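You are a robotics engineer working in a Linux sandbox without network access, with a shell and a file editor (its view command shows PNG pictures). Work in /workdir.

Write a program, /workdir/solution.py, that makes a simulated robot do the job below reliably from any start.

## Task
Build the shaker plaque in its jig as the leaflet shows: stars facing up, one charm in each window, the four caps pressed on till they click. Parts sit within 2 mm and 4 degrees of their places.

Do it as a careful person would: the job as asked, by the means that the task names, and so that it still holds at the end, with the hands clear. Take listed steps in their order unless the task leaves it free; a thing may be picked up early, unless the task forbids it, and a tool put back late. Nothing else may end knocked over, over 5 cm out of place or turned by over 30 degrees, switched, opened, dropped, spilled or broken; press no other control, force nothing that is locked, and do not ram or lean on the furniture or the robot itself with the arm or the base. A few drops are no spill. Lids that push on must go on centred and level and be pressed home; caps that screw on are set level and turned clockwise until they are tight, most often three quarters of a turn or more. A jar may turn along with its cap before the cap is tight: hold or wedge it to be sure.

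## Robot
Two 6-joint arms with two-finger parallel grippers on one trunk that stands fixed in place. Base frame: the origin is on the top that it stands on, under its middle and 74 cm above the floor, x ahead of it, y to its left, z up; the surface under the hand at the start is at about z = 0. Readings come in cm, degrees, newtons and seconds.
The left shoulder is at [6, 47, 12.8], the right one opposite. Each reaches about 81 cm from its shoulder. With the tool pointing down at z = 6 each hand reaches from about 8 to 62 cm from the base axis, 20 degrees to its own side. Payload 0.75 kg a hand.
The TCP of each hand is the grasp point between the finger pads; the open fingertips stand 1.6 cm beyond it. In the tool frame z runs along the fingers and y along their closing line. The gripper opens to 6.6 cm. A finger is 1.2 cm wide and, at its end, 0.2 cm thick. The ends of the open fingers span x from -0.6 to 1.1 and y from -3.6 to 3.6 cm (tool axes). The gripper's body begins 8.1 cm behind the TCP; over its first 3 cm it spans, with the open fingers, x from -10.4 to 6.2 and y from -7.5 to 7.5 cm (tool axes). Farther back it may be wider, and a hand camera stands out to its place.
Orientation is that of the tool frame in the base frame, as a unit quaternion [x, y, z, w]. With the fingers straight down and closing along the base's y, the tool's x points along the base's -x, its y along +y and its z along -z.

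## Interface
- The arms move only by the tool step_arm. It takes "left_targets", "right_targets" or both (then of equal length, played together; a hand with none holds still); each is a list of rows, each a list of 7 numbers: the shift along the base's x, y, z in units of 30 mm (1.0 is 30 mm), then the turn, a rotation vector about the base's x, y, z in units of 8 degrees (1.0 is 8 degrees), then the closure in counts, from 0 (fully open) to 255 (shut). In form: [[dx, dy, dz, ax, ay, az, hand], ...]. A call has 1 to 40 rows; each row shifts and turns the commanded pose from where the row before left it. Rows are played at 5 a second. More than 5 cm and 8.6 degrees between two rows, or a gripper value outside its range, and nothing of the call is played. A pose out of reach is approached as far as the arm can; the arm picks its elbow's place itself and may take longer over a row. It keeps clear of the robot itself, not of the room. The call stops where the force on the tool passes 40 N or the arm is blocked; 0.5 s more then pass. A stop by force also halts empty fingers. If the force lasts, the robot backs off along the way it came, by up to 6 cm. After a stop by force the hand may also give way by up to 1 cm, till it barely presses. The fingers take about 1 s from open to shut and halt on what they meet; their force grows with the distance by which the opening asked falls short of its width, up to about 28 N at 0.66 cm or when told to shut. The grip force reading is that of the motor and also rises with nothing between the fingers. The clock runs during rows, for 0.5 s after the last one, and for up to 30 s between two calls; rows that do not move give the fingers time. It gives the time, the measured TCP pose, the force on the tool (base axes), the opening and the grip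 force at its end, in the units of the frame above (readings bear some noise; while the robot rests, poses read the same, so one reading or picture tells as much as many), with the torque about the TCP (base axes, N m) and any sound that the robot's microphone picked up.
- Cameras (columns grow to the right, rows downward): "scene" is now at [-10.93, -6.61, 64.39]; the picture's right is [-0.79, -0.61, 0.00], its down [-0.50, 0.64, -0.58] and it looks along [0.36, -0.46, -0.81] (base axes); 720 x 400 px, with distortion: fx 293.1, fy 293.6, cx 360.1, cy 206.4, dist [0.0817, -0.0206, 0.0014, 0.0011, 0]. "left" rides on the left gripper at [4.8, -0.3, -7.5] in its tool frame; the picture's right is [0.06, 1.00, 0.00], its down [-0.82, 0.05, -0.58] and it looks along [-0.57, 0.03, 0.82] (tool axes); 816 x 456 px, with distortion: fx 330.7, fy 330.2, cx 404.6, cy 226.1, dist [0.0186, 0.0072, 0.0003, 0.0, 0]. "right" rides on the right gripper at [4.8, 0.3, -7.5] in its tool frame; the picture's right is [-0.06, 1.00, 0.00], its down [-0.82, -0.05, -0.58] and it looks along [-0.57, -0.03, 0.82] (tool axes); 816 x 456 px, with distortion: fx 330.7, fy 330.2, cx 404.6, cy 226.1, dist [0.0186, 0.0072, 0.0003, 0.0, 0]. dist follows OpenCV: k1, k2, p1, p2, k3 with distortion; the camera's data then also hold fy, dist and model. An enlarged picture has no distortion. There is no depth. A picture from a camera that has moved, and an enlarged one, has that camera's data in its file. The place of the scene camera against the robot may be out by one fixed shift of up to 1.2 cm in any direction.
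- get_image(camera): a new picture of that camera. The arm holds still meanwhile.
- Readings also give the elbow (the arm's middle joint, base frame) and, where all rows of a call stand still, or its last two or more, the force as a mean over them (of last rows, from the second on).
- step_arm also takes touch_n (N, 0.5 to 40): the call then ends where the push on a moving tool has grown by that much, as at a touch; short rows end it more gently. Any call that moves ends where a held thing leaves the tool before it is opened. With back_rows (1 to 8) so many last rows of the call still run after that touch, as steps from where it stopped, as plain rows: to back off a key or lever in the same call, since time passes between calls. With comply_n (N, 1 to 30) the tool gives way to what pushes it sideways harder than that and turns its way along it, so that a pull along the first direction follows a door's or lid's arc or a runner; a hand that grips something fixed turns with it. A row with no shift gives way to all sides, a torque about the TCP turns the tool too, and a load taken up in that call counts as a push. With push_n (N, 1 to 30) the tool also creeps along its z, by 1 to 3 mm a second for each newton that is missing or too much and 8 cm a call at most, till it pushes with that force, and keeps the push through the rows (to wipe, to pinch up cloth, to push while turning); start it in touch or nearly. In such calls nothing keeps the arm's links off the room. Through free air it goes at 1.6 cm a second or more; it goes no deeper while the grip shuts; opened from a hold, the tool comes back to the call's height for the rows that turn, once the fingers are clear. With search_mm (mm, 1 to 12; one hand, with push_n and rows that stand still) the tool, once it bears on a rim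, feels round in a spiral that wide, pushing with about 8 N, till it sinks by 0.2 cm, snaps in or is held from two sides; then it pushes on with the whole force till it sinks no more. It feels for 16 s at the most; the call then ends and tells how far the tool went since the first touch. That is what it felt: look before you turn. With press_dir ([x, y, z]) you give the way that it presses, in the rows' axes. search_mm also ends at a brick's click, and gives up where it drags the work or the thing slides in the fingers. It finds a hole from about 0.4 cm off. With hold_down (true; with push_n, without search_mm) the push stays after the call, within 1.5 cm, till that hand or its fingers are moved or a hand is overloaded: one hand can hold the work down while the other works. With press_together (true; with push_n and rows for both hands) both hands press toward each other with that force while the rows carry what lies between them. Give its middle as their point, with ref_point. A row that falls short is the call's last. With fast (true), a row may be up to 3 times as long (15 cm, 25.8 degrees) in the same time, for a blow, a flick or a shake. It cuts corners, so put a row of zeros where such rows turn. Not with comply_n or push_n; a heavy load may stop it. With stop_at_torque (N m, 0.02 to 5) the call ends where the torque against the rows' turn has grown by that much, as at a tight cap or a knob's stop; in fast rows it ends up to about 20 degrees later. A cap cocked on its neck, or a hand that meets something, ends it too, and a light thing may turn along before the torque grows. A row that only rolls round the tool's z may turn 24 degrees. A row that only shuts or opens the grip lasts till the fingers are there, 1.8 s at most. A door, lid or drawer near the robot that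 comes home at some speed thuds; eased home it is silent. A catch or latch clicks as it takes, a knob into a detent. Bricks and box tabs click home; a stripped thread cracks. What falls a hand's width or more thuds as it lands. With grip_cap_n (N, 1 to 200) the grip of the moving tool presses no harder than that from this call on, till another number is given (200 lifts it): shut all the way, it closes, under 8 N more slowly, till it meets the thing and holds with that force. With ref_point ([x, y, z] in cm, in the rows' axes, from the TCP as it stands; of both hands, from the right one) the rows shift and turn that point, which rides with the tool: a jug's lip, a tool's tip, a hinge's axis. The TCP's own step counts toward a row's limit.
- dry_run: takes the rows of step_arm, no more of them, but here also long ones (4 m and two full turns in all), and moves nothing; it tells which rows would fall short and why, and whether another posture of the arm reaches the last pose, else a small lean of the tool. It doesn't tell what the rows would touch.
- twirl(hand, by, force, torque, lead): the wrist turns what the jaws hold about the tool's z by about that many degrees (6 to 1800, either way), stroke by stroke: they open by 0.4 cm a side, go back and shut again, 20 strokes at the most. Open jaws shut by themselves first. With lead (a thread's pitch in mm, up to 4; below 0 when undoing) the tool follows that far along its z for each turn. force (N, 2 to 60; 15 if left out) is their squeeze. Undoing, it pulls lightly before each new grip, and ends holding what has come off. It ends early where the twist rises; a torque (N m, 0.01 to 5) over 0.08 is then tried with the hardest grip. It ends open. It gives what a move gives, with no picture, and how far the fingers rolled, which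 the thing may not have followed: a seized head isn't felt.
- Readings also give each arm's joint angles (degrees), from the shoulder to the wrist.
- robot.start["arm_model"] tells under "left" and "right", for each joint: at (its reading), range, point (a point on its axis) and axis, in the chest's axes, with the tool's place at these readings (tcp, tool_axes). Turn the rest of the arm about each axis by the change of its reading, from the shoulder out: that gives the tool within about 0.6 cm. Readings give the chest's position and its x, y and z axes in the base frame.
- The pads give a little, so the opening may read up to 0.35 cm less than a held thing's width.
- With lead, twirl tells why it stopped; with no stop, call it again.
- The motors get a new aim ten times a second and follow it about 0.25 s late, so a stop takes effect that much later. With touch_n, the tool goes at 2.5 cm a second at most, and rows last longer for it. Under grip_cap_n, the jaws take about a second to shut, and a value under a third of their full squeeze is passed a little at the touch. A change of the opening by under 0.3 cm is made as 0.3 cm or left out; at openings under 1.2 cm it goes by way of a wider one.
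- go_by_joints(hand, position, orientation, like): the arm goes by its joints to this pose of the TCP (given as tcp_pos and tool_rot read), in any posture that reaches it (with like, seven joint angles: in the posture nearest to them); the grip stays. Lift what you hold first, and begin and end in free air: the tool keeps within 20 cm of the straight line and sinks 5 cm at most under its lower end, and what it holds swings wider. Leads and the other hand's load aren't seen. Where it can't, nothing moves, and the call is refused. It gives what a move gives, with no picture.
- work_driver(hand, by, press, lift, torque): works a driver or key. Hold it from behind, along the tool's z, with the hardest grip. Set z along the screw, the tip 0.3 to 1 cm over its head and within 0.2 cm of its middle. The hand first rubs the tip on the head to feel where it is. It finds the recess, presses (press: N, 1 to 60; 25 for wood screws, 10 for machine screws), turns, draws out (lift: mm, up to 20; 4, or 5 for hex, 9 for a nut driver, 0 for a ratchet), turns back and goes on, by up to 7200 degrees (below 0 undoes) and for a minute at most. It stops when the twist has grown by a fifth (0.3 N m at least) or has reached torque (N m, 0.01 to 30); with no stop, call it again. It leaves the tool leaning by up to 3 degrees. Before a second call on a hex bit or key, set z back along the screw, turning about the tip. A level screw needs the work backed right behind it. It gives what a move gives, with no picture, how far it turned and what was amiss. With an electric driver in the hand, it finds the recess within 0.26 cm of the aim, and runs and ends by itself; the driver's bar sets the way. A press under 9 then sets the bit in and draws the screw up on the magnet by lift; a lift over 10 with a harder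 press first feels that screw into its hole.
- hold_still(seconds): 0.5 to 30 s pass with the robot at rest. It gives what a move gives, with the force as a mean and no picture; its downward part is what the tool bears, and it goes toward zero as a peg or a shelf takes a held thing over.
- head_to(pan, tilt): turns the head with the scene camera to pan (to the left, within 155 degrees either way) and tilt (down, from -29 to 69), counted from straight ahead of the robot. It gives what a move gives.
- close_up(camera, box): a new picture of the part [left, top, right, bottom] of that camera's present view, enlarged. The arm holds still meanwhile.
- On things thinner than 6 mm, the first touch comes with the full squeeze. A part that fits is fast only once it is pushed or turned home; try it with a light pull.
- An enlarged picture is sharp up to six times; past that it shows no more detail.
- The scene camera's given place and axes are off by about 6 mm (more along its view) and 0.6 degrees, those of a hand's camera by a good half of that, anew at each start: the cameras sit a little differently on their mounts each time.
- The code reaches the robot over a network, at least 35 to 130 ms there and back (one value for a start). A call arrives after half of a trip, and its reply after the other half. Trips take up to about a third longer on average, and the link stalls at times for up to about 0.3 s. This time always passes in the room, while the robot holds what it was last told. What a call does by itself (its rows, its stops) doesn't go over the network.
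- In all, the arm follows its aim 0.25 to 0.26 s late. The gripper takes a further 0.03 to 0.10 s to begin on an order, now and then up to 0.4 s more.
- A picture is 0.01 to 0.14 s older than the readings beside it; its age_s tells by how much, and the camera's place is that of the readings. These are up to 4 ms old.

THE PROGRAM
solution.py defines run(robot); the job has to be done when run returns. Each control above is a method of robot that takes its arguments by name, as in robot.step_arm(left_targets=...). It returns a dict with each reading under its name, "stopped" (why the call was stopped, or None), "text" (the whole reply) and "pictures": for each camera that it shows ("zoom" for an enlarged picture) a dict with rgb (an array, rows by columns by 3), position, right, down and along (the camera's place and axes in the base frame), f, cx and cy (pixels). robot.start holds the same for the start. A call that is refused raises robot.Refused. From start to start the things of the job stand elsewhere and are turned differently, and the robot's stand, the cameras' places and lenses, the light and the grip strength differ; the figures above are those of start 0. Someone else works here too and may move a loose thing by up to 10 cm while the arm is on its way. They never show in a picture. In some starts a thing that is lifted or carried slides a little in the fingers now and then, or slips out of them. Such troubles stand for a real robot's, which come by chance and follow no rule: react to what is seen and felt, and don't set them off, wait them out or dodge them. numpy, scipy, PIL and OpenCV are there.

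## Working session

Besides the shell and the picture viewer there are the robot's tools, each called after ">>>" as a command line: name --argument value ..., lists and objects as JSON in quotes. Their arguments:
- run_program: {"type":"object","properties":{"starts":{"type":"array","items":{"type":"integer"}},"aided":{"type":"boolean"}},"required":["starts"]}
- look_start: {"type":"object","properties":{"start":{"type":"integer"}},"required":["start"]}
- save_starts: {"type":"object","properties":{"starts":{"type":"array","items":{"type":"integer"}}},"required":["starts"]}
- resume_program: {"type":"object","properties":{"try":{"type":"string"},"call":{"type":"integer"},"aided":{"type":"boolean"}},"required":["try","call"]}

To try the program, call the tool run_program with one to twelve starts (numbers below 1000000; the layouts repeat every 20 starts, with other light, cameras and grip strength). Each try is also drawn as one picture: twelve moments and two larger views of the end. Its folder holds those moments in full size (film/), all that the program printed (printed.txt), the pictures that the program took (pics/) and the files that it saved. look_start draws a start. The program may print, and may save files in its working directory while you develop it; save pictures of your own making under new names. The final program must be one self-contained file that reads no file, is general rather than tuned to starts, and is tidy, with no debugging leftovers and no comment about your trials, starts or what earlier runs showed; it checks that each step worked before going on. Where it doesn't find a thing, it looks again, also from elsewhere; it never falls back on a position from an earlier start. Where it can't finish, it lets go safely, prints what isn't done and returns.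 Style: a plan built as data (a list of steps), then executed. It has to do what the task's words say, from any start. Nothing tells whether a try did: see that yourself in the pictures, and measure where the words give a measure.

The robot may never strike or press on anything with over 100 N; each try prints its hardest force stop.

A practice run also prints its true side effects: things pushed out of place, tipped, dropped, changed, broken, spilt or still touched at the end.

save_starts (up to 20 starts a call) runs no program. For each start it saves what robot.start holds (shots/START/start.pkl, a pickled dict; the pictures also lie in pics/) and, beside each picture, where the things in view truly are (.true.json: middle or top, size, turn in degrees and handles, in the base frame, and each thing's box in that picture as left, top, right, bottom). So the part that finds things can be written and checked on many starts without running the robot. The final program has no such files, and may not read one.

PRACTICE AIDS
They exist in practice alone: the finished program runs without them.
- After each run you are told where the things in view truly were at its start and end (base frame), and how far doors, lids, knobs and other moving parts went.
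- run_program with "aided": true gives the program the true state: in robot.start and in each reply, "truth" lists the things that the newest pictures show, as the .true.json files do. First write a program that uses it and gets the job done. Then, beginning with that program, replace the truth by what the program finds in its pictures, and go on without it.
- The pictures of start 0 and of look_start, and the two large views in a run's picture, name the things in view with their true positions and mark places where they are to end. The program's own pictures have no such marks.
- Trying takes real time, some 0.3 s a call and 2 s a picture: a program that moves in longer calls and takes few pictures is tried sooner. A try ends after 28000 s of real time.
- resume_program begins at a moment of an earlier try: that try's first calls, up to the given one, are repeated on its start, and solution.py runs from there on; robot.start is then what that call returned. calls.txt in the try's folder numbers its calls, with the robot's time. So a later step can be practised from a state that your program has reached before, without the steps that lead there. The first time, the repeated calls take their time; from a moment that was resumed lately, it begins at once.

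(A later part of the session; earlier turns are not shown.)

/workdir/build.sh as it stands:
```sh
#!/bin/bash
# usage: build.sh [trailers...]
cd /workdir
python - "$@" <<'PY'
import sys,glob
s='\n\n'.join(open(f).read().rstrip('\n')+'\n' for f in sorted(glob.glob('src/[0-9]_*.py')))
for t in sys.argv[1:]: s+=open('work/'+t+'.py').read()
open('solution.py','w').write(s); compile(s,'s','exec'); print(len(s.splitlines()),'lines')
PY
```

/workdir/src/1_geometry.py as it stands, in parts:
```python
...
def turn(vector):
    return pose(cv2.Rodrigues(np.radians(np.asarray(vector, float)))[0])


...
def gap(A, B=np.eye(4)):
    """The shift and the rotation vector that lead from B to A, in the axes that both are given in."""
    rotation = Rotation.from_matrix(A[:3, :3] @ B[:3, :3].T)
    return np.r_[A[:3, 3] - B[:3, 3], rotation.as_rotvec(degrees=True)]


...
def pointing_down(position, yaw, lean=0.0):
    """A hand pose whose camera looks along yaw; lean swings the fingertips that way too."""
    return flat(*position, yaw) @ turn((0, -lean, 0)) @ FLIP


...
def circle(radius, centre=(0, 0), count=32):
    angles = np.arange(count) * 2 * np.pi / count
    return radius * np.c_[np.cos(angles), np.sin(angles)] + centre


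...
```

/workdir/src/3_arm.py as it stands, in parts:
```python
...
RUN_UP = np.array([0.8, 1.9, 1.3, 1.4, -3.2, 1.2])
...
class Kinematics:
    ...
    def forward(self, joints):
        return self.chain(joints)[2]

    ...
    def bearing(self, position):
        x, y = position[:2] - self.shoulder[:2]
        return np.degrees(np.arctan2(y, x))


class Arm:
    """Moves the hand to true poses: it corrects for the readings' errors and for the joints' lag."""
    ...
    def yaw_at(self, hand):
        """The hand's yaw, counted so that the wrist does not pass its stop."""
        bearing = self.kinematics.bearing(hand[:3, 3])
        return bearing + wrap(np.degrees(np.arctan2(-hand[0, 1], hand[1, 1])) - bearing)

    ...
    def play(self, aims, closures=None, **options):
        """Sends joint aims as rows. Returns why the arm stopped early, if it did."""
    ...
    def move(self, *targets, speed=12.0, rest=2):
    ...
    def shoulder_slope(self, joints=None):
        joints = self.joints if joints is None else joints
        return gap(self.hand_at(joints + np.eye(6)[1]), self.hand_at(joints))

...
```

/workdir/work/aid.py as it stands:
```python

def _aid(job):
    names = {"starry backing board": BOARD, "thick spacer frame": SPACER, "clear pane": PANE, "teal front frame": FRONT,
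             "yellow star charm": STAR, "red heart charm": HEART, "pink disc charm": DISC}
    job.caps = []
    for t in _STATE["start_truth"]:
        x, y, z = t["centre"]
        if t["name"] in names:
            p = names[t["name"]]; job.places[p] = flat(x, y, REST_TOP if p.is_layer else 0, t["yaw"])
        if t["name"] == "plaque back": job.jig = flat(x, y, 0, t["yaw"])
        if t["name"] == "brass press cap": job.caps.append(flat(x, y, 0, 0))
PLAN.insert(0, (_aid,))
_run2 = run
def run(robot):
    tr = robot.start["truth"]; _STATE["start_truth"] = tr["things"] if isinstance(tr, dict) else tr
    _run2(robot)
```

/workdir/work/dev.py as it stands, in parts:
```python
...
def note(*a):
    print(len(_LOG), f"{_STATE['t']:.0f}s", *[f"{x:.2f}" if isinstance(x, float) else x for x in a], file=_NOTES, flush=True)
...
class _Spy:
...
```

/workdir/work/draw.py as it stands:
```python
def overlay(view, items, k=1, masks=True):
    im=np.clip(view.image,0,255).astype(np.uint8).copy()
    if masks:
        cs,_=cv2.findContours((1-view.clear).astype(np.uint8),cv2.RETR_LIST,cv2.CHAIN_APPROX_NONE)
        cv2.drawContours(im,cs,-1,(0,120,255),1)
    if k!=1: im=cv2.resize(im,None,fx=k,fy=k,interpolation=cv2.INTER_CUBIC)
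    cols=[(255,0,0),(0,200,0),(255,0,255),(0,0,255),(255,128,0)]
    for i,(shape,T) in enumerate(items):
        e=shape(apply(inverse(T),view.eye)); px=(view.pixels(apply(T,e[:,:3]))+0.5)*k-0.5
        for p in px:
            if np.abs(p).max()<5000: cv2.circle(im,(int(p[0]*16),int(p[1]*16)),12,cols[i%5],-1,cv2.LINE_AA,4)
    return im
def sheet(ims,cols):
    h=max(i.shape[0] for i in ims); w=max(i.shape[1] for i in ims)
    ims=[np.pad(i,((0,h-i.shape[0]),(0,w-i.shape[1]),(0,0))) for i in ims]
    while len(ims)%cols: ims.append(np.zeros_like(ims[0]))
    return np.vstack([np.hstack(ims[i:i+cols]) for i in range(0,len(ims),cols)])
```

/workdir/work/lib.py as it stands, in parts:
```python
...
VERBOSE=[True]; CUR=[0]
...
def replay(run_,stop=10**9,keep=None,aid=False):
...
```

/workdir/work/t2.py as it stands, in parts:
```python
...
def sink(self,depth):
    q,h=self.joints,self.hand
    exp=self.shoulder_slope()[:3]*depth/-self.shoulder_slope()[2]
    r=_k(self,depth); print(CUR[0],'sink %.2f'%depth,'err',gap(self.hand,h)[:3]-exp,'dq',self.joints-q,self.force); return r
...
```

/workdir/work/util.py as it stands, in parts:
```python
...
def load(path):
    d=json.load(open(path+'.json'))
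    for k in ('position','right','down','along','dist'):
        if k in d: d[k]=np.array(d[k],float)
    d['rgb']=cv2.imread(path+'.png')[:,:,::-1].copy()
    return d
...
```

View /workdir/work/a.png

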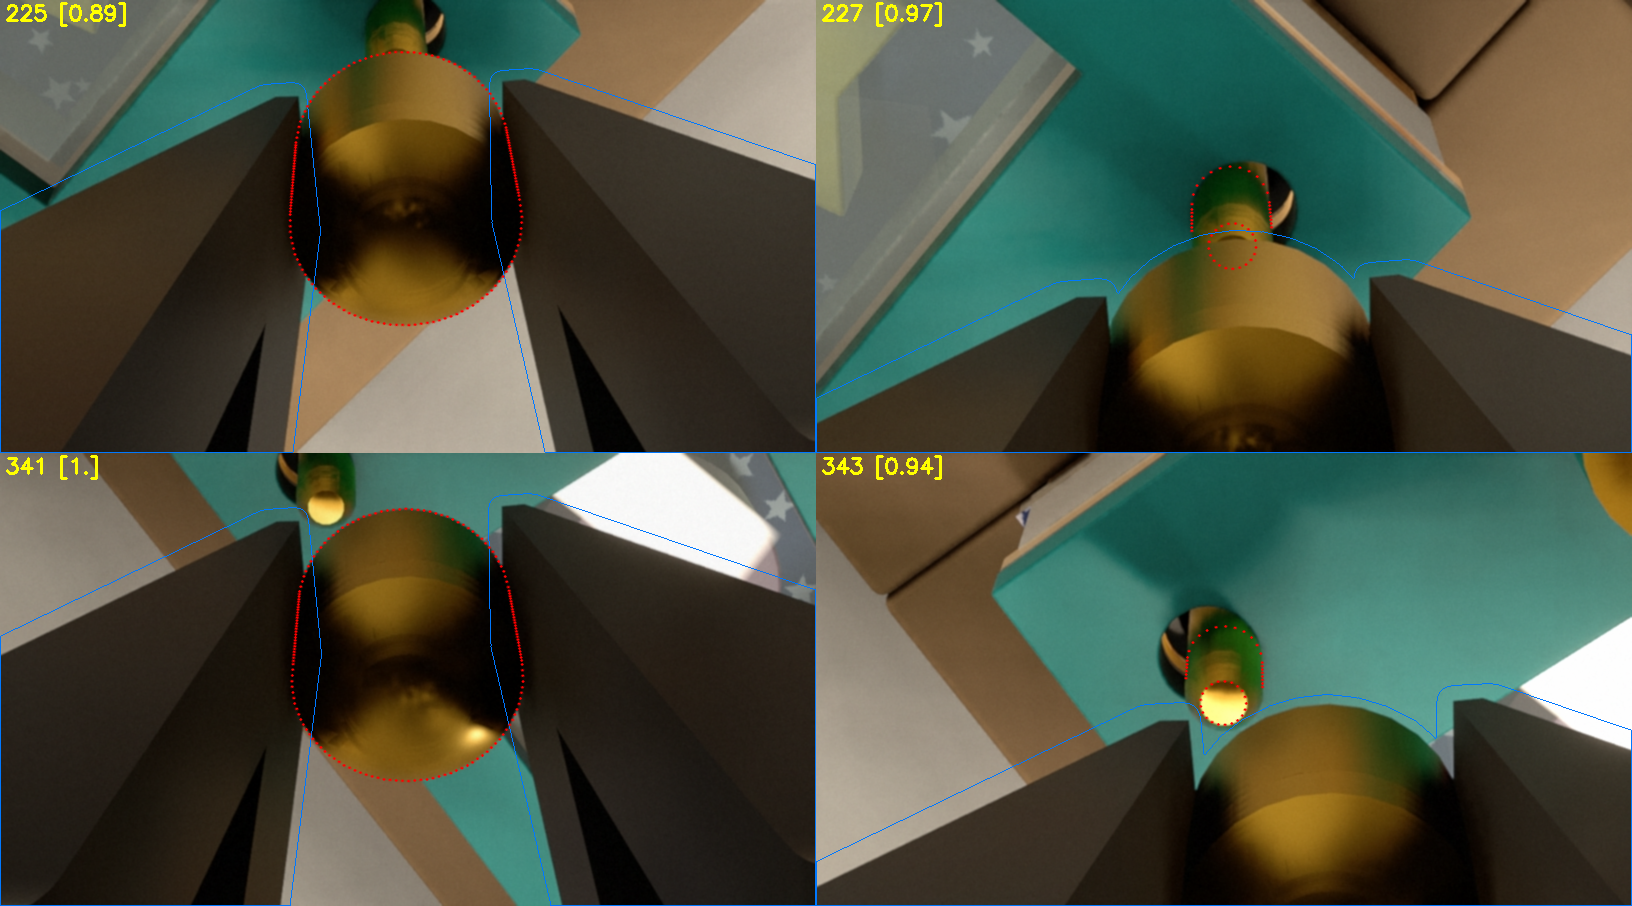

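```bash
cd /workdir && cat > work/probe.py <<'EOF'

def run(robot):
    robot=_Spy(robot)
    arm=Arm(robot,"right")
    T=pointing_down((28,-18,9),50)
    arm.move(T)
    base=arm.aim.copy(); sg=np.sign(RUN_UP)
    # hysteresis loop, all joints at once
    rec=[]
    for a in np.r_[0,np.arange(0.15,1.6,.15),np.arange(1.35,-1.6,-.15),np.arange(-1.35,0.1,.15)]:
        arm.play([base+sg*a]*2); rec.append(np.r_[a,(arm.joints-base)*sg])
    shares = np.r_[0.5, 1, 1, np.linspace(0.88, 0, 8), 0, 0]
    lags=[]
    for s in (1,-1,1,-1):
        arm.play([base-s*RUN_UP*x for x in shares]); lags.append(base-arm.joints)
    half=(lags[0]+lags[2]-lags[1]-lags[3])/4
    note("half",half,"mid",np.mean(lags,0))
    out={}
    for name in ("plain","back.5","back1","back.5","back1","plain"):
        for k in range(4):
            arm.play([base-RUN_UP*x for x in shares])
            q,h=arm.joints,arm.hand
            if name!="plain":
                b=half*float(name[4:]); b[1]=0
                arm.play([base-b]*2)
            h1=arm.hand
            sl=arm.shoulder_slope()[:3]; errs=[]
            for d in (0.3,0.3):
                arm.sink(d); g=gap(arm.hand,h)[:3]; errs.append(np.r_[(g-sl*g[2]/sl[2])[:2],g[2]])
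            note(name,"start",gap(h,T)[:3],"back",gap(h1,h)[:3],"sink",*errs,"dq",arm.joints-q)
    _pickle.dump(np.array(rec),open("rec.pkl","wb"))
EOF
./build.sh dev probe
```

```text
1165 lines
```

>>> run_program --starts '[0,3]' --aided true

```text
start 0: the program ran to its end; ended at 220 s after 134 calls; force stops 0; side effects: none; picture: runs/012_start0/film.png
truly, at the start (base frame, cm): starry backing board middle [38.2, -23.7, 1.6], turned -93.0 degrees; thick spacer frame middle [20.9, -43.7, 1.9], turned -90.0 degrees; clear pane middle [30.2, -43.4, 1.6], turned -95.0 degrees; teal front frame middle [39.2, -43.5, 1.6], turned -86.0 degrees; yellow star charm middle [44.6, -19.6, 0.5], turned -59.0 degrees; red heart charm middle [18.5, -8.8, 0.5], turned -78.0 degrees; pink disc charm middle [35.9, -10.8, 0.5], turned 73.0 degrees; brass press cap middle [40.2, -12.4, 0.7], turned -60.0 degrees; brass press cap middle [19.6, -29.6, 0.7], turned 78.0 degrees; brass press cap middle [34.1, -6.2, 0.7], turned 103.0 degrees; brass press cap middle [26.2, -1.0, 0.7], turned 68.0 degrees; keeper bar middle [38.9, 49.8, 0.5], turned -90.0 degrees; washi stand leaflet middle [58.3, 29.8, 13.3], turned -90.0 degrees; iron stand base middle [28.9, 29.8, 5.1], turned -90.0 degrees; wooden spindle middle [39.9, 20.8, 3.7], turned 90.0 degrees; plaque back middle [27.9, -23.2, 2.8], turned -90.0 degrees
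truly, at the end (base frame, cm): starry backing board middle [38.2, -23.7, 1.6], turned -93.0 degrees; thick spacer frame middle [20.9, -43.7, 1.9], turned -90.0 degrees; clear pane middle [30.2, -43.4, 1.6], turned -95.0 degrees; teal front frame middle [39.2, -43.5, 1.6], turned -86.0 degrees; red heart charm middle [18.5, -8.8, 0.5], turned -78.0 degrees; pink disc charm middle [35.9, -10.8, 0.5], turned 73.0 degrees; brass press cap middle [40.2, -12.4, 0.7], turned -60.0 degrees; brass press cap middle [19.6, -29.6, 0.7], turned 78.0 degrees; brass press cap middle [34.1, -6.2, 0.7], turned 103.0 degrees; brass press cap middle [26.2, -1.0, 0.7], turned 68.0 degrees; plaque back middle [27.9, -23.2, 2.8], turned -90.0 degrees; keeper bar middle [38.9, 49.8, 0.5], turned -90.0 degrees; yellow dotty washi roll middle [29.9, 7.3, 0.8], turned 164.0 degrees; washi stand leaflet middle [58.3, 29.8, 13.3], turned -90.0 degrees; red dotty washi roll middle [21.9, 7.3, 0.8], turned 90.0 degrees; iron stand base middle [28.9, 29.8, 5.1], turned -90.0 degrees

start 3: the program ran to its end; ended at 212 s after 134 calls; force stops 0; side effects: none; picture: runs/012_start3/film.png
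truly, at the start (base frame, cm): starry backing board middle [38.5, -23.7, 1.6], turned -90.0 degrees; thick spacer frame middle [20.9, -43.8, 1.9], turned -90.0 degrees; clear pane middle [29.9, -43.5, 1.6], turned -91.0 degrees; teal front frame middle [38.1, -43.8, 1.6], turned -92.0 degrees; yellow star charm middle [29.6, 1.3, 0.5], turned 115.0 degrees; red heart charm middle [24.1, 1.8, 0.5], turned -116.0 degrees; pink disc charm middle [12.3, -20.9, 0.5], turned -107.0 degrees; brass press cap middle [19.3, -31.2, 0.7], turned -27.0 degrees; brass press cap middle [29.0, -7.9, 0.7], turned -161.0 degrees; brass press cap middle [34.1, -8.4, 0.7], turned 138.0 degrees; brass press cap middle [20.4, -20.0, 0.7], turned 81.0 degrees; shaker plaque leaflet middle [53.6, -39.4, 13.3], turned -89.0 degrees; keeper bar middle [38.9, 49.7, 0.5], turned -90.0 degrees; washi stand leaflet middle [58.3, 29.8, 13.3], turned -90.0 degrees; plaque back middle [27.9, -23.2, 2.8], turned -90.0 degrees; iron stand base middle [28.9, 29.7, 5.1], turned -90.0 degrees
truly, at the end (base frame, cm): starry backing board middle [38.5, -23.7, 1.6], turned -90.0 degrees; thick spacer frame middle [20.9, -43.8, 1.9], turned -90.0 degrees; clear pane middle [29.9, -43.5, 1.6], turned -91.0 degrees; teal front frame middle [38.1, -43.8, 1.6], turned -92.0 degrees; yellow star charm middle [29.6, 1.3, 0.5], turned 115.0 degrees; red heart charm middle [24.1, 1.8, 0.5], turned -116.0 degrees; pink disc charm middle [12.3, -20.9, 0.5], turned -107.0 degrees; brass press cap middle [19.3, -31.2, 0.7], turned -27.0 degrees; brass press cap middle [29.0, -7.9, 0.7], turned -161.0 degrees; brass press cap middle [34.1, -8.4, 0.7], turned 138.0 degrees; brass press cap middle [20.4, -20.0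, 0.7], turned 81.0 degrees; plaque back middle [27.9, -23.2, 2.8], turned -90.0 degrees; keeper bar middle [38.9, 49.7, 0.5], turned -90.0 degrees; yellow dotty washi roll middle [29.9, 7.2, 0.8], turned 164.0 degrees; red dotty washi roll middle [21.9, 7.2, 0.8], turned 90.0 degrees; washi stand leaflet middle [58.3, 29.8, 13.3], turned -90.0 degrees
```

```bash
cd /workdir && for s in 0 3; do cut -d' ' -f3- runs/012_start$s/notes.txt | sort -s -k1,1 | cut -c1-170; done; cd work; python - <<'EOF'
import pickle,numpy as np,cv2
im=np.full((600,1800,3),255,np.uint8)
for r,s in enumerate((0,3)):
    R=pickle.load(open(f'/workdir/runs/012_start{s}/rec.pkl','rb'))
    for j in range(6):
        y=R[:,j+1]-R[:,j+1].mean()
        p=np.c_[150+300*j+R[:,0]*85,150+300*r-y*85].astype(np.int32)
        cv2.polylines(im,[p],False,(0,0,200),1,cv2.LINE_AA)
        for q in p: cv2.circle(im,tuple(map(int,q)),2,(0,0,0),-1)
cv2.imwrite('a.png',im)
EOF
```

```text
back.5 start [ 0.14 -0.2   0.44] back [-0.01  0.   -0.03] sink [-0.03  0.04 -0.41] [-0.06  0.03 -0.67] dq [ 0.07  0.9   0.21  0.07 -0.24  0.04]
back.5 start [-0.01 -0.08  0.38] back [-0.04 -0.04 -0.05] sink [ 0.03  0.   -0.22] [ 0.01 -0.04 -0.59] dq [ 0.03  0.93  0.01 -0.14  0.03 -0.07]
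back.5 start [ 0.08 -0.07  0.46] back [ 0.   -0.   -0.02] sink [-0.02 -0.03 -0.43] [-0.07 -0.06 -0.76] dq [-0.07  1.14  0.09  0.2   0.1  -0.14]
back.5 start [ 0.1  -0.08  0.52] back [-0.   -0.01 -0.02] sink [-0.03 -0.03 -0.4 ] [-0.07 -0.08 -0.73] dq [ 0.05  1.09  0.09 -0.08  0.15  0.08]
back.5 start [0.11 0.04 0.66] back [-0.02 -0.   -0.12] sink [-0.03 -0.03 -0.47] [-0.02 -0.03 -0.77] dq [-0.02  1.2   0.02  0.03  0.06 -0.03]
back.5 start [0.11 0.09 0.72] back [-0.   -0.01 -0.02] sink [ 0.02 -0.02 -0.37] [-0.   -0.05 -0.77] dq [ 0.03  1.15  0.08 -0.13 -0.    0.08]
back.5 start [0.22 0.04 0.73] back [-0.01 -0.01 -0.02] sink [-0.02  0.02 -0.36] [-0.04  0.   -0.61] dq [0.04 0.96 0.   0.02 0.06 0.04]
back.5 start [0.15 0.01 0.74] back [-0.01  0.03 -0.1 ] sink [ 0.01  0.11 -0.36] [ 0.02  0.09 -0.49] dq [-0.    0.7   0.08  0.12 -0.32 -0.15]
back1 start [ 0.09 -0.1   0.53] back [-0.01 -0.01 -0.05] sink [ 0.05  0.07 -0.21] [ 0.02  0.01 -0.6 ] dq [-0.06  0.93  0.03  0.07 -0.09  0.28]
back1 start [ 0.12 -0.07  0.6 ] back [ 0.01  0.   -0.09] sink [ 0.06  0.05 -0.22] [ 0.03  0.03 -0.65] dq [ 0.01  1.04 -0.01 -0.04 -0.1   0.02]
back1 start [ 0.15 -0.04  0.66] back [-0.02  0.01 -0.08] sink [-0.04 -0.03 -0.46] [-0.03 -0.   -0.7 ] dq [ 0.05  1.12 -0.02 -0.03  0.08  0.01]
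back1 start [0.12 0.01 0.66] back [ 0.01 -0.02 -0.04] sink [ 0.02 -0.01 -0.44] [ 0.04  0.03 -0.54] dq [-0.    0.8   0.05 -0.04 -0.18  0.01]
back1 start [0.09 0.08 0.65] back [ 0.01 -0.05 -0.01] sink [ 0.07 -0.01 -0.12] [ 0.08 -0.04 -0.46] dq [-0.05  0.74 -0.03 -0.15  0.01 -0.25]
back1 start [0.19 0.04 0.77] back [-0.03 -0.05 -0.1 ] sink [ 0.01 -0.02 -0.38] [ 0.02 -0.01 -0.67] dq [-0.08  1.1  -0.06  0.08  0.08 -0.1 ]
back1 start [0.2  0.05 0.86] back [-0.   -0.01 -0.05] sink [ 0.05  0.05 -0.23] [ 0.02 -0.   -0.64] dq [-0.07  0.93  0.1   0.07 -0.16 -0.09]
back1 start [0.2  0.09 0.87] back [-0.01 -0.03 -0.14] sink [ 0.01  0.04 -0.25] [-0.06 -0.02 -0.57] dq [0.04 0.89 0.01 0.02 0.12 0.03]
half [ 0.15  0.59  0.35  0.19 -0.19  0.11] mid [-0.12 -0.61 -0.25  0.01 -0.67 -0.12]
plain start [-0.06 -0.14  0.32] back [0. 0. 0.] sink [-0.11  0.07 -0.3 ] [-0.13  0.05 -0.7 ] dq [-0.01  0.96  0.21  0.41 -0.2   0.09]
plain start [-0.08 -0.08  0.31] back [0. 0. 0.] sink [-0.   -0.01 -0.4 ] [-0.06 -0.05 -0.71] dq [-0.03  0.99  0.18  0.09 -0.05 -0.06]
plain start [ 0.04 -0.18  0.41] back [0. 0. 0.] sink [-0.07  0.03 -0.48] [-0.1   0.03 -0.78] dq [ 0.11  1.1   0.18  0.08 -0.15  0.34]
plain start [ 0.04 -0.11  0.39] back [0. 0. 0.] sink [-0.02  0.05 -0.44] [-0.15  0.11 -0.69] dq [ 0.02  0.97  0.16  0.52 -0.22 -0.18]
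plain start [0.25 0.06 0.87] back [0. 0. 0.] sink [-0.11  0.09 -0.31] [-0.12  0.08 -0.6 ] dq [ 0.03  0.88  0.09  0.35 -0.1  -0.09]
plain start [0.15 0.15 0.82] back [0. 0. 0.] sink [-0.02 -0.01 -0.29] [-0.02  0.02 -0.63] dq [ 0.03  0.84  0.18  0.02 -0.25  0.03]
plain start [0.23 0.1  0.96] back [0. 0. 0.] sink [-0.02  0.06 -0.39] [-0.05 -0.   -0.69] dq [ 0.05  0.98  0.13  0.02 -0.09  0.19]
plain start [0.28 0.1  1.03] back [0. 0. 0.] sink [-0.08  0.09 -0.42] [-0.11  0.08 -0.66] dq [ 0.02  0.92  0.15  0.35 -0.21  0.05]
back.5 start [0.19 0.04 0.57] back [-0.01 -0.   -0.02] sink [-0.05 -0.08 -0.4 ] [-0.07 -0.08 -0.59] dq [-0.03  0.7   0.31  0.07 -0.14 -0.06]
back.5 start [0.13 0.   0.56] back [-0.03 -0.03 -0.1 ] sink [-0.04 -0.03 -0.38] [ 0.02  0.07 -0.56] dq [-0.02  0.88 -0.02  0.12 -0.15  0.29]
back.5 start [ 0.2  -0.07  0.51] back [-0.   -0.   -0.02] sink [-0.09 -0.09 -0.29] [-0.08 -0.09 -0.61] dq [ 0.06  0.99 -0.03 -0.09  0.37  0.1 ]
back.5 start [ 0.14 -0.02  0.76] back [ 0.   -0.   -0.08] sink [-0.    0.02 -0.42] [-0.01  0.02 -0.78] dq [ 0.06  1.21  0.02 -0.03 -0.06  0.12]
back.5 start [0.31 0.11 0.78] back [-0.01  0.   -0.03] sink [-0.05  0.07 -0.41] [-0.08 -0.01 -0.65] dq [-0.13  0.89  0.17  0.4  -0.1  -0.27]
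back.5 start [0.27 0.03 0.77] back [-0.    0.01 -0.07] sink [ 0.02  0.03 -0.22] [ 0.02  0.04 -0.54] dq [ 0.01  0.7   0.19  0.01 -0.37  0.  ]
back.5 start [0.35 0.03 0.86] back [-0.01  0.   -0.02] sink [ 0.01  0.04 -0.27] [-0.01 -0.01 -0.58] dq [ 0.05  0.65  0.33 -0.1  -0.41  0.09]
back.5 start [0.44 0.08 0.89] back [-0.02 -0.01 -0.09] sink [ 0.03  0.05 -0.26] [ 0.01  0.01 -0.47] dq [-0.    0.61  0.16  0.01 -0.25 -0.  ]
back1 start [0.12 0.03 0.59] back [ 0.05 -0.1  -0.06] sink [ 0.09 -0.11 -0.19] [ 0.06 -0.15 -0.7 ] dq [-0.26  1.13 -0.04  0.08  0.28 -0.39]
back1 start [0.33 0.02 0.74] back [-0.02 -0.02 -0.06] sink [-0.04 -0.06 -0.37] [ 0.   -0.01 -0.42] dq [-0.05  0.61  0.05  0.07 -0.05 -0.07]
back1 start [0.2  0.01 0.67] back [ 0.   -0.02 -0.11] sink [ 0.05  0.02 -0.19] [ 0.01 -0.03 -0.46] dq [-0.08  0.79 -0.07  0.07  0.16  0.04]
back1 start [0.26 0.08 0.75] back [-0.03 -0.03 -0.02] sink [-0.09 -0.1  -0.39] [-0.   -0.03 -0.71] dq [-0.03  1.19 -0.09  0.02  0.19 -0.04]
back1 start [0.41 0.11 0.93] back [-0.   -0.   -0.08] sink [-0.01  0.01 -0.4 ] [-0.04 -0.05 -0.67] dq [-0.02  1.09 -0.05  0.02  0.24 -0.02]
back1 start [ 0.39 -0.01  0.85] back [ 0.03  0.02 -0.03] sink [ 0.09  0.09 -0.24] [ 0.08  0.09 -0.5 ] dq [ 0.02  0.91 -0.18 -0.05 -0.06 -0.07]
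back1 start [0.49 0.15 0.9 ] back [-0.03 -0.05 -0.03] sink [-0.03 -0.06 -0.1 ] [-0.03 -0.06 -0.45] dq [-0.05  0.69  0.    0.07  0.17 -0.07]
back1 start [0.36 0.2  0.94] back [-0.04 -0.04 -0.1 ] sink [-0.04 -0.03 -0.34] [-0.   -0.01 -0.62] dq [-0.01  0.99 -0.02  0.02  0.06 -0.02]
half [ 0.14  0.66  0.42  0.2  -0.3   0.21] mid [ 0.02 -0.52 -0.05  0.   -0.72  0.07]
plain start [0.05 0.02 0.41] back [0. 0. 0.] sink [-0.02  0.04 -0.33] [-0.04 -0.03 -0.64] dq [ 0.05  0.87  0.19 -0.03 -0.14 -0.09]
plain start [0.18 0.01 0.56] back [0. 0. 0.] sink [-0.18  0.02 -0.4 ] [-0.19  0.02 -0.81] dq [-0.    0.97  0.41  0.47 -0.31 -0.18]
plain start [ 0.05 -0.09  0.44] back [0. 0. 0.] sink [-0.05  0.06 -0.26] [-0.05  0.05 -0.59] dq [-0.11  0.98 -0.05  0.41  0.04 -0.27]
plain start [ 0.22 -0.07  0.55] back [0. 0. 0.] sink [-0.03  0.1  -0.37] [-0.1   0.03 -0.6 ] dq [ 0.14  0.76  0.23  0.01 -0.22  0.14]
plain start [0.55 0.09 0.99] back [0. 0. 0.] sink [-0.23 -0.03 -0.4 ] [-0.19  0.02 -0.74] dq [ 0.27  0.83  0.43 -0.04 -0.34  0.29]
plain start [0.53 0.15 0.92] back [0. 0. 0.] sink [ 0.   -0.01 -0.31] [-0.02 -0.01 -0.56] dq [ 0.02  0.76  0.13  0.01 -0.13  0.01]
plain start [0.48 0.12 1.04] back [0. 0. 0.] sink [ 0.   -0.01 -0.45] [-0.    0.   -0.68] dq [-0.    1.04  0.03  0.01 -0.05 -0.01]
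plain start [0.64 0.04 1.04] back [0. 0. 0.] sink [-0.12  0.05 -0.42] [-0.12  0.07 -0.69] dq [ 0.21  1.02  0.09  0.01 -0.08  0.26]
```

View /workdir/work/a.png

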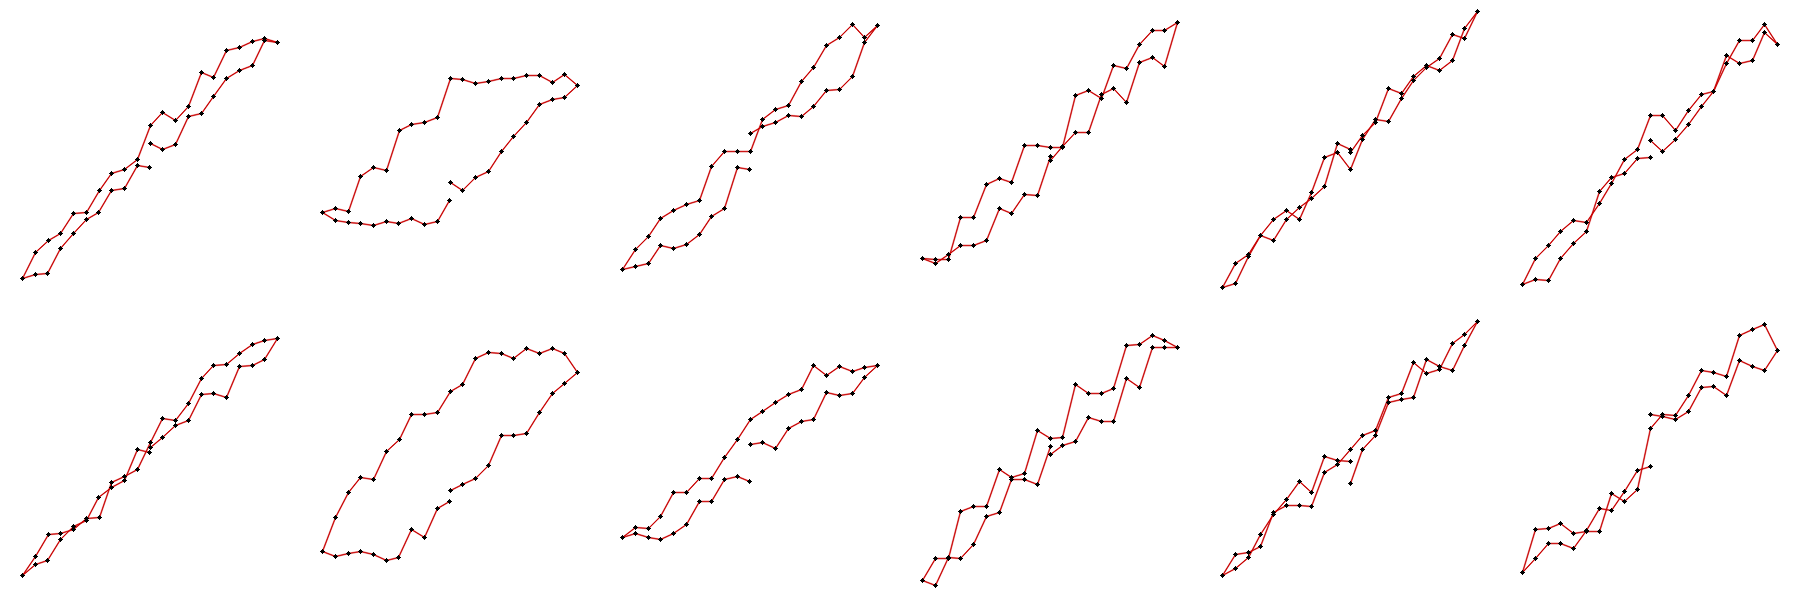

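```bash
cd /workdir && cat > work/probe.py <<'EOF'

def run(robot):
    robot=_Spy(robot)
    arm=Arm(robot,"right")
    T=pointing_down((28,-18,12),50)
    arm.move(T)
    base=arm.aim.copy()
    shares = np.r_[0.5, 1, 1, np.linspace(0.88, 0, 8), 0, 0]
    def ref(tag):
        g=[]
        for k in range(2):
            arm.play([base-RUN_UP*x for x in shares]); g.append(gap(arm.hand,T))
        note(tag,*g)
    def raw(rows): robot.step_arm(right_targets=[[float(v) for v in r]+[0] for r in rows])
    ref("first")
    for k in range(3): arm.play([base-RUN_UP*x for x in list(shares)*3])
    ref("9 run-ups")
    robot.hold_still(seconds=20); ref("wait")
    for k in range(10): raw([[0]*6])
    ref("10 still calls")
    raw([[0,0,-0.004,0,0,0]]*39+[[0,0,0.156,0,0,0]]); ref("39x-0.004")
    raw([[0,0,-0.014,0,0,0]]*39+[[0,0,0.546,0,0,0]]); ref("39x-0.014")
    raw([[0,0,0,0,0,0.004]]*39+[[0,0,0,0,0,-0.156]]); ref("39x turn 0.004")
    for k in range(6):
        raw([[0,0,-0.1,0,0,0]]); raw([[0,0,-0.1,0,0,0]]); raw([[0,0,0.2,0,0,0]])
    ref("6x down down up, no rest")
    for k in range(6):
        raw([[0,0,-0.1,0,0,0],[0]*6]); raw([[0,0,-0.1,0,0,0],[0]*6]); raw([[0,0,0.2,0,0,0],[0]*6])
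    ref("6x down down up, rest")
    for k in range(6):
        arm.sink(.3); arm.sink(.3); arm.play([base-RUN_UP*x for x in shares])
    ref("6x sink")
EOF
./build.sh dev probe
```

```text
1166 lines
```

>>> run_program --starts '[0]' --aided true

```text
start 0: the program ran to its end; ended at 217 s after 92 calls; force stops 0; side effects: none; picture: runs/013_start0/film.png
truly, at the start (base frame, cm): starry backing board middle [38.2, -23.7, 1.6], turned -93.0 degrees; thick spacer frame middle [20.9, -43.7, 1.9], turned -90.0 degrees; clear pane middle [30.2, -43.4, 1.6], turned -95.0 degrees; teal front frame middle [39.2, -43.5, 1.6], turned -86.0 degrees; yellow star charm middle [44.6, -19.6, 0.5], turned -59.0 degrees; red heart charm middle [18.5, -8.8, 0.5], turned -78.0 degrees; pink disc charm middle [35.9, -10.8, 0.5], turned 73.0 degrees; brass press cap middle [40.2, -12.4, 0.7], turned -60.0 degrees; brass press cap middle [19.6, -29.6, 0.7], turned 78.0 degrees; brass press cap middle [34.1, -6.2, 0.7], turned 103.0 degrees; brass press cap middle [26.2, -1.0, 0.7], turned 68.0 degrees; keeper bar middle [38.9, 49.8, 0.5], turned -90.0 degrees; washi stand leaflet middle [58.3, 29.8, 13.3], turned -90.0 degrees; iron stand base middle [28.9, 29.8, 5.1], turned -90.0 degrees; wooden spindle middle [39.9, 20.8, 3.7], turned 90.0 degrees; plaque back middle [27.9, -23.2, 2.8], turned -90.0 degrees
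truly, at the end (base frame, cm): starry backing board middle [38.2, -23.7, 1.6], turned -93.0 degrees; thick spacer frame middle [20.9, -43.7, 1.9], turned -90.0 degrees; clear pane middle [30.2, -43.4, 1.6], turned -95.0 degrees; teal front frame middle [39.2, -43.5, 1.6], turned -86.0 degrees; red heart charm middle [18.5, -8.8, 0.5], turned -78.0 degrees; pink disc charm middle [35.9, -10.8, 0.5], turned 73.0 degrees; brass press cap middle [40.2, -12.4, 0.7], turned -60.0 degrees; brass press cap middle [19.6, -29.6, 0.7], turned 78.0 degrees; brass press cap middle [34.1, -6.2, 0.7], turned 103.0 degrees; brass press cap middle [26.2, -1.0, 0.7], turned 68.0 degrees; plaque back middle [27.9, -23.2, 2.8], turned -90.0 degrees; keeper bar middle [38.9, 49.8, 0.5], turned -90.0 degrees; washi stand leaflet middle [58.3, 29.8, 13.3], turned -90.0 degrees; iron stand base middle [28.9, 29.8, 5.1], turned -90.0 degrees; yellow dotty washi roll middle [29.9, 7.3, 0.8], turned 164.0 degrees; red dotty washi roll middle [21.9, 7.3, 0.8], turned 90.0 degrees
```

```bash
cd /workdir && cat runs/013_start0/notes.txt
```

```text
3 11s first [ 0.02 -0.14  0.26  0.09 -0.46  0.05] [-0.03 -0.16  0.3   0.09 -0.46  0.05]
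8 43s 9 run-ups [ 0.03 -0.1   0.59  0.2  -0.16 -0.2 ] [-0.07 -0.02  0.45  0.11  0.3  -0.2 ]
11 70s wait [ 0.07 -0.07  0.61  0.1   0.05 -0.2 ] [ 0.08 -0.19  0.68  0.41 -0.06 -0.2 ]
23 84s 10 still calls [ 0.03 -0.12  0.72  0.41 -0.06 -0.31] [ 0.06 -0.15  0.77  0.26 -0.01 -0.2 ]
26 99s 39x-0.004 [ 0.02 -0.1   0.89  0.06  0.15 -0.2 ] [ 0.02 -0.15  0.95  0.1   0.05 -0.1 ]
29 114s 39x-0.014 [-0.   -0.22  0.95  0.06  0.41 -0.31] [-0.01 -0.12  1.    0.32  0.4  -0.31]
32 129s 39x turn 0.004 [ 0.09 -0.16  1.04  0.16  0.2  -0.31] [-0.   -0.11  1.05  0.37  0.3  -0.31]
52 150s 6x down down up, no rest [-0.04 -0.07  1.06  0.42  0.45 -0.31] [ 0.04 -0.17  1.14  0.27  0.51 -0.46]
72 175s 6x down down up, rest [ 0.04 -0.16  1.18  0.21  0.35 -0.31] [ 0.04 -0.16  1.22  0.37  0.3  -0.2 ]
92 217s 6x sink [-0.11 -0.17  1.41  0.43  0.71 -0.46] [-0.11 -0.11  1.5   0.53  0.75 -0.31]
```

```bash
cd /workdir/work && cat > t2.py <<'EOF'
from lib import *
VERBOSE[0]=False
_s=Arm.settle
def settle(self,target,*a,**k):
    r=_s(self,target,*a,**k); K=self.kinematics
    g=gap(K.forward(self.aim),K.forward(self.joints)); b=K.bearing(target[:3,3]); R=turn((0,0,-b))[:3,:3]
    print('%4d t%4d r%3d b%3d yaw%4d'%(CUR[0],self.reply['time_s'],np.linalg.norm(target[:2,3]-K.shoulder[:2]),b,self.yaw_at(target)),'q',self.aim-self.joints,'base',g,'local',R@g[:3],R@g[3:]); return r
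Arm.settle=settle
replay('011',400,aid=True)
EOF
python t2.py
```

```text
  26 t  47 r 39 b 35 yaw  86 q [-0.02  0.09  0.05  0.54 -0.83 -0.28] base [ 0.13  0.25 -0.07  0.74 -0.34 -0.09] local [ 0.25  0.12 -0.07] [ 0.4  -0.71 -0.09]
  34 t  64 r 32 b 47 yaw  89 q [-0.1   0.12  0.13  0.56 -0.87 -0.49] base [ 0.09  0.22 -0.11  0.76 -0.15  0.03] local [ 0.22  0.09 -0.11] [ 0.41 -0.66  0.03]
  53 t  94 r 15 b 12 yaw   0 q [-0.17  0.26  0.29  0.19 -1.09 -0.12] base [ 0.16  0.01 -0.17  0.17 -0.53 -0.24] local [ 0.16 -0.03 -0.17] [ 0.06 -0.55 -0.24]
  62 t 112 r 32 b 47 yaw   0 q [-0.09  0.13  0.12  0.29 -0.89 -0.3 ] base [ 0.15  0.17 -0.11  0.6  -0.32 -0.01] local [ 0.23  0.01 -0.11] [ 0.17 -0.66 -0.01]
  82 t 138 r 47 b 35 yaw  49 q [ 0.03 -0.04 -0.01  0.3  -0.75 -0.23] base [ 0.17  0.24  0.05  0.64 -0.54  0.08] local [0.27 0.1  0.05] [ 0.21 -0.81  0.08]
  92 t 161 r 35 b 51 yaw  17 q [ 0.02  0.12  0.24  0.06 -1.03  0.06] base [ 0.11  0.15 -0.17  0.51 -0.42 -0.15] local [ 0.19  0.01 -0.17] [-0.02 -0.66 -0.15]
 110 t 191 r 35 b 76 yaw 179 q [-0.14  0.12  0.36  0.65 -0.97 -0.41] base [-0.05  0.1  -0.2   0.61  0.32 -0.18] local [ 0.09  0.07 -0.2 ] [ 0.46 -0.51 -0.18]
 118 t 210 r 32 b 47 yaw  89 q [-0.15  0.23  0.28  0.47 -1.06 -0.38] base [ 0.1   0.15 -0.23  0.65 -0.15 -0.09] local [ 0.17  0.03 -0.23] [ 0.33 -0.58 -0.09]
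 137 t 239 r 47 b 50 yaw  44 q [-0.01 -0.23  0.46  0.02 -1.15 -0.05] base [ 0.13  0.12 -0.01  0.69 -0.63 -0.04] local [ 0.18 -0.02 -0.01] [-0.04 -0.93 -0.04]
 145 t 256 r 29 b 42 yaw  44 q [-0.31  0.4   0.23  0.44 -1.05 -0.49] base [ 0.17  0.07 -0.29  0.52 -0.15 -0.14] local [ 0.18 -0.06 -0.29] [ 0.29 -0.46 -0.14]
 164 t 287 r 24 b  8 yaw  85 q [-0.75  0.97  0.05  0.45 -1.34 -0.86] base [ 0.32 -0.2  -0.41  0.27 -0.34 -0.27] local [ 0.28 -0.25 -0.41] [ 0.21 -0.37 -0.27]
 172 t 304 r 32 b 47 yaw  89 q [-0.58  0.47  0.51  0.67 -1.46 -1.04] base [ 0.23 -0.   -0.46  0.7  -0.06 -0.  ] local [ 0.15 -0.17 -0.46] [ 0.43 -0.56 -0.  ]
 191 t 331 r 33 b  5 yaw  93 q [-0.53  0.82  0.04  0.7  -1.07 -0.86] base [ 0.24 -0.13 -0.47  0.48 -0.22 -0.17] local [ 0.23 -0.15 -0.47] [ 0.45 -0.27 -0.17]
 199 t 349 r 32 b 47 yaw  89 q [-0.58  0.4   0.76  0.78 -1.65 -0.86] base [ 0.14 -0.04 -0.54  0.77  0.03 -0.24] local [ 0.06 -0.14 -0.54] [ 0.54 -0.54 -0.24]
 219 t 377 r 48 b 45 yaw  44 q [-0.29 -0.18  0.87  0.4  -1.53 -0.49] base [ 0.16 -0.04 -0.25  0.82 -0.41 -0.06] local [ 0.08 -0.14 -0.25] [ 0.28 -0.87 -0.06]
 231 t 400 r 36 b 56 yaw  44 q [-0.36 -0.17  1.26  0.31 -1.83 -0.26] base [ 0.08 -0.18 -0.45  0.73 -0.27 -0.37] local [-0.1  -0.16 -0.45] [ 0.17 -0.75 -0.37]
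 259 t 437 r 22 b 52 yaw  45 q [-0.65  0.5   1.19 -0.   -2.05 -0.57] base [ 0.09 -0.36 -0.63  0.21 -0.35 -0.19] local [-0.23 -0.29 -0.63] [-0.14 -0.38 -0.19]
 269 t 454 r 38 b 52 yaw  45 q [-0.43 -0.3   1.41  0.37 -2.   -0.4 ] base [ 0.1  -0.21 -0.43  0.86 -0.38 -0.33] local [-0.11 -0.2  -0.43] [ 0.22 -0.92 -0.33]
 296 t 491 r 49 b 55 yaw  59 q [-0.29 -0.4   1.46  0.35 -1.9  -0.25] base [ 0.09 -0.15 -0.34  0.85 -0.28 -0.3 ] local [-0.07 -0.16 -0.34] [ 0.25 -0.86 -0.3 ]
 308 t 515 r 26 b 39 yaw  59 q [-0.76  0.37  1.16  0.38 -2.12 -0.75] base [ 0.15 -0.24 -0.65  0.54 -0.39 -0.35] local [-0.03 -0.28 -0.65] [ 0.17 -0.64 -0.35]
 334 t 550 r 50 b 66 yaw  59 q [-0.15 -0.75  2.01  0.17 -2.24 -0.15] base [ 0.02 -0.2  -0.3   0.94 -0.32 -0.21] local [-0.18 -0.1  -0.3 ] [ 0.08 -0.99 -0.21]
 346 t 573 r 28 b 35 yaw  59 q [-0.67  0.32  1.11  0.31 -1.94 -0.75] base [ 0.11 -0.26 -0.63  0.42 -0.38 -0.22] local [-0.06 -0.28 -0.63] [ 0.13 -0.55 -0.22]
```

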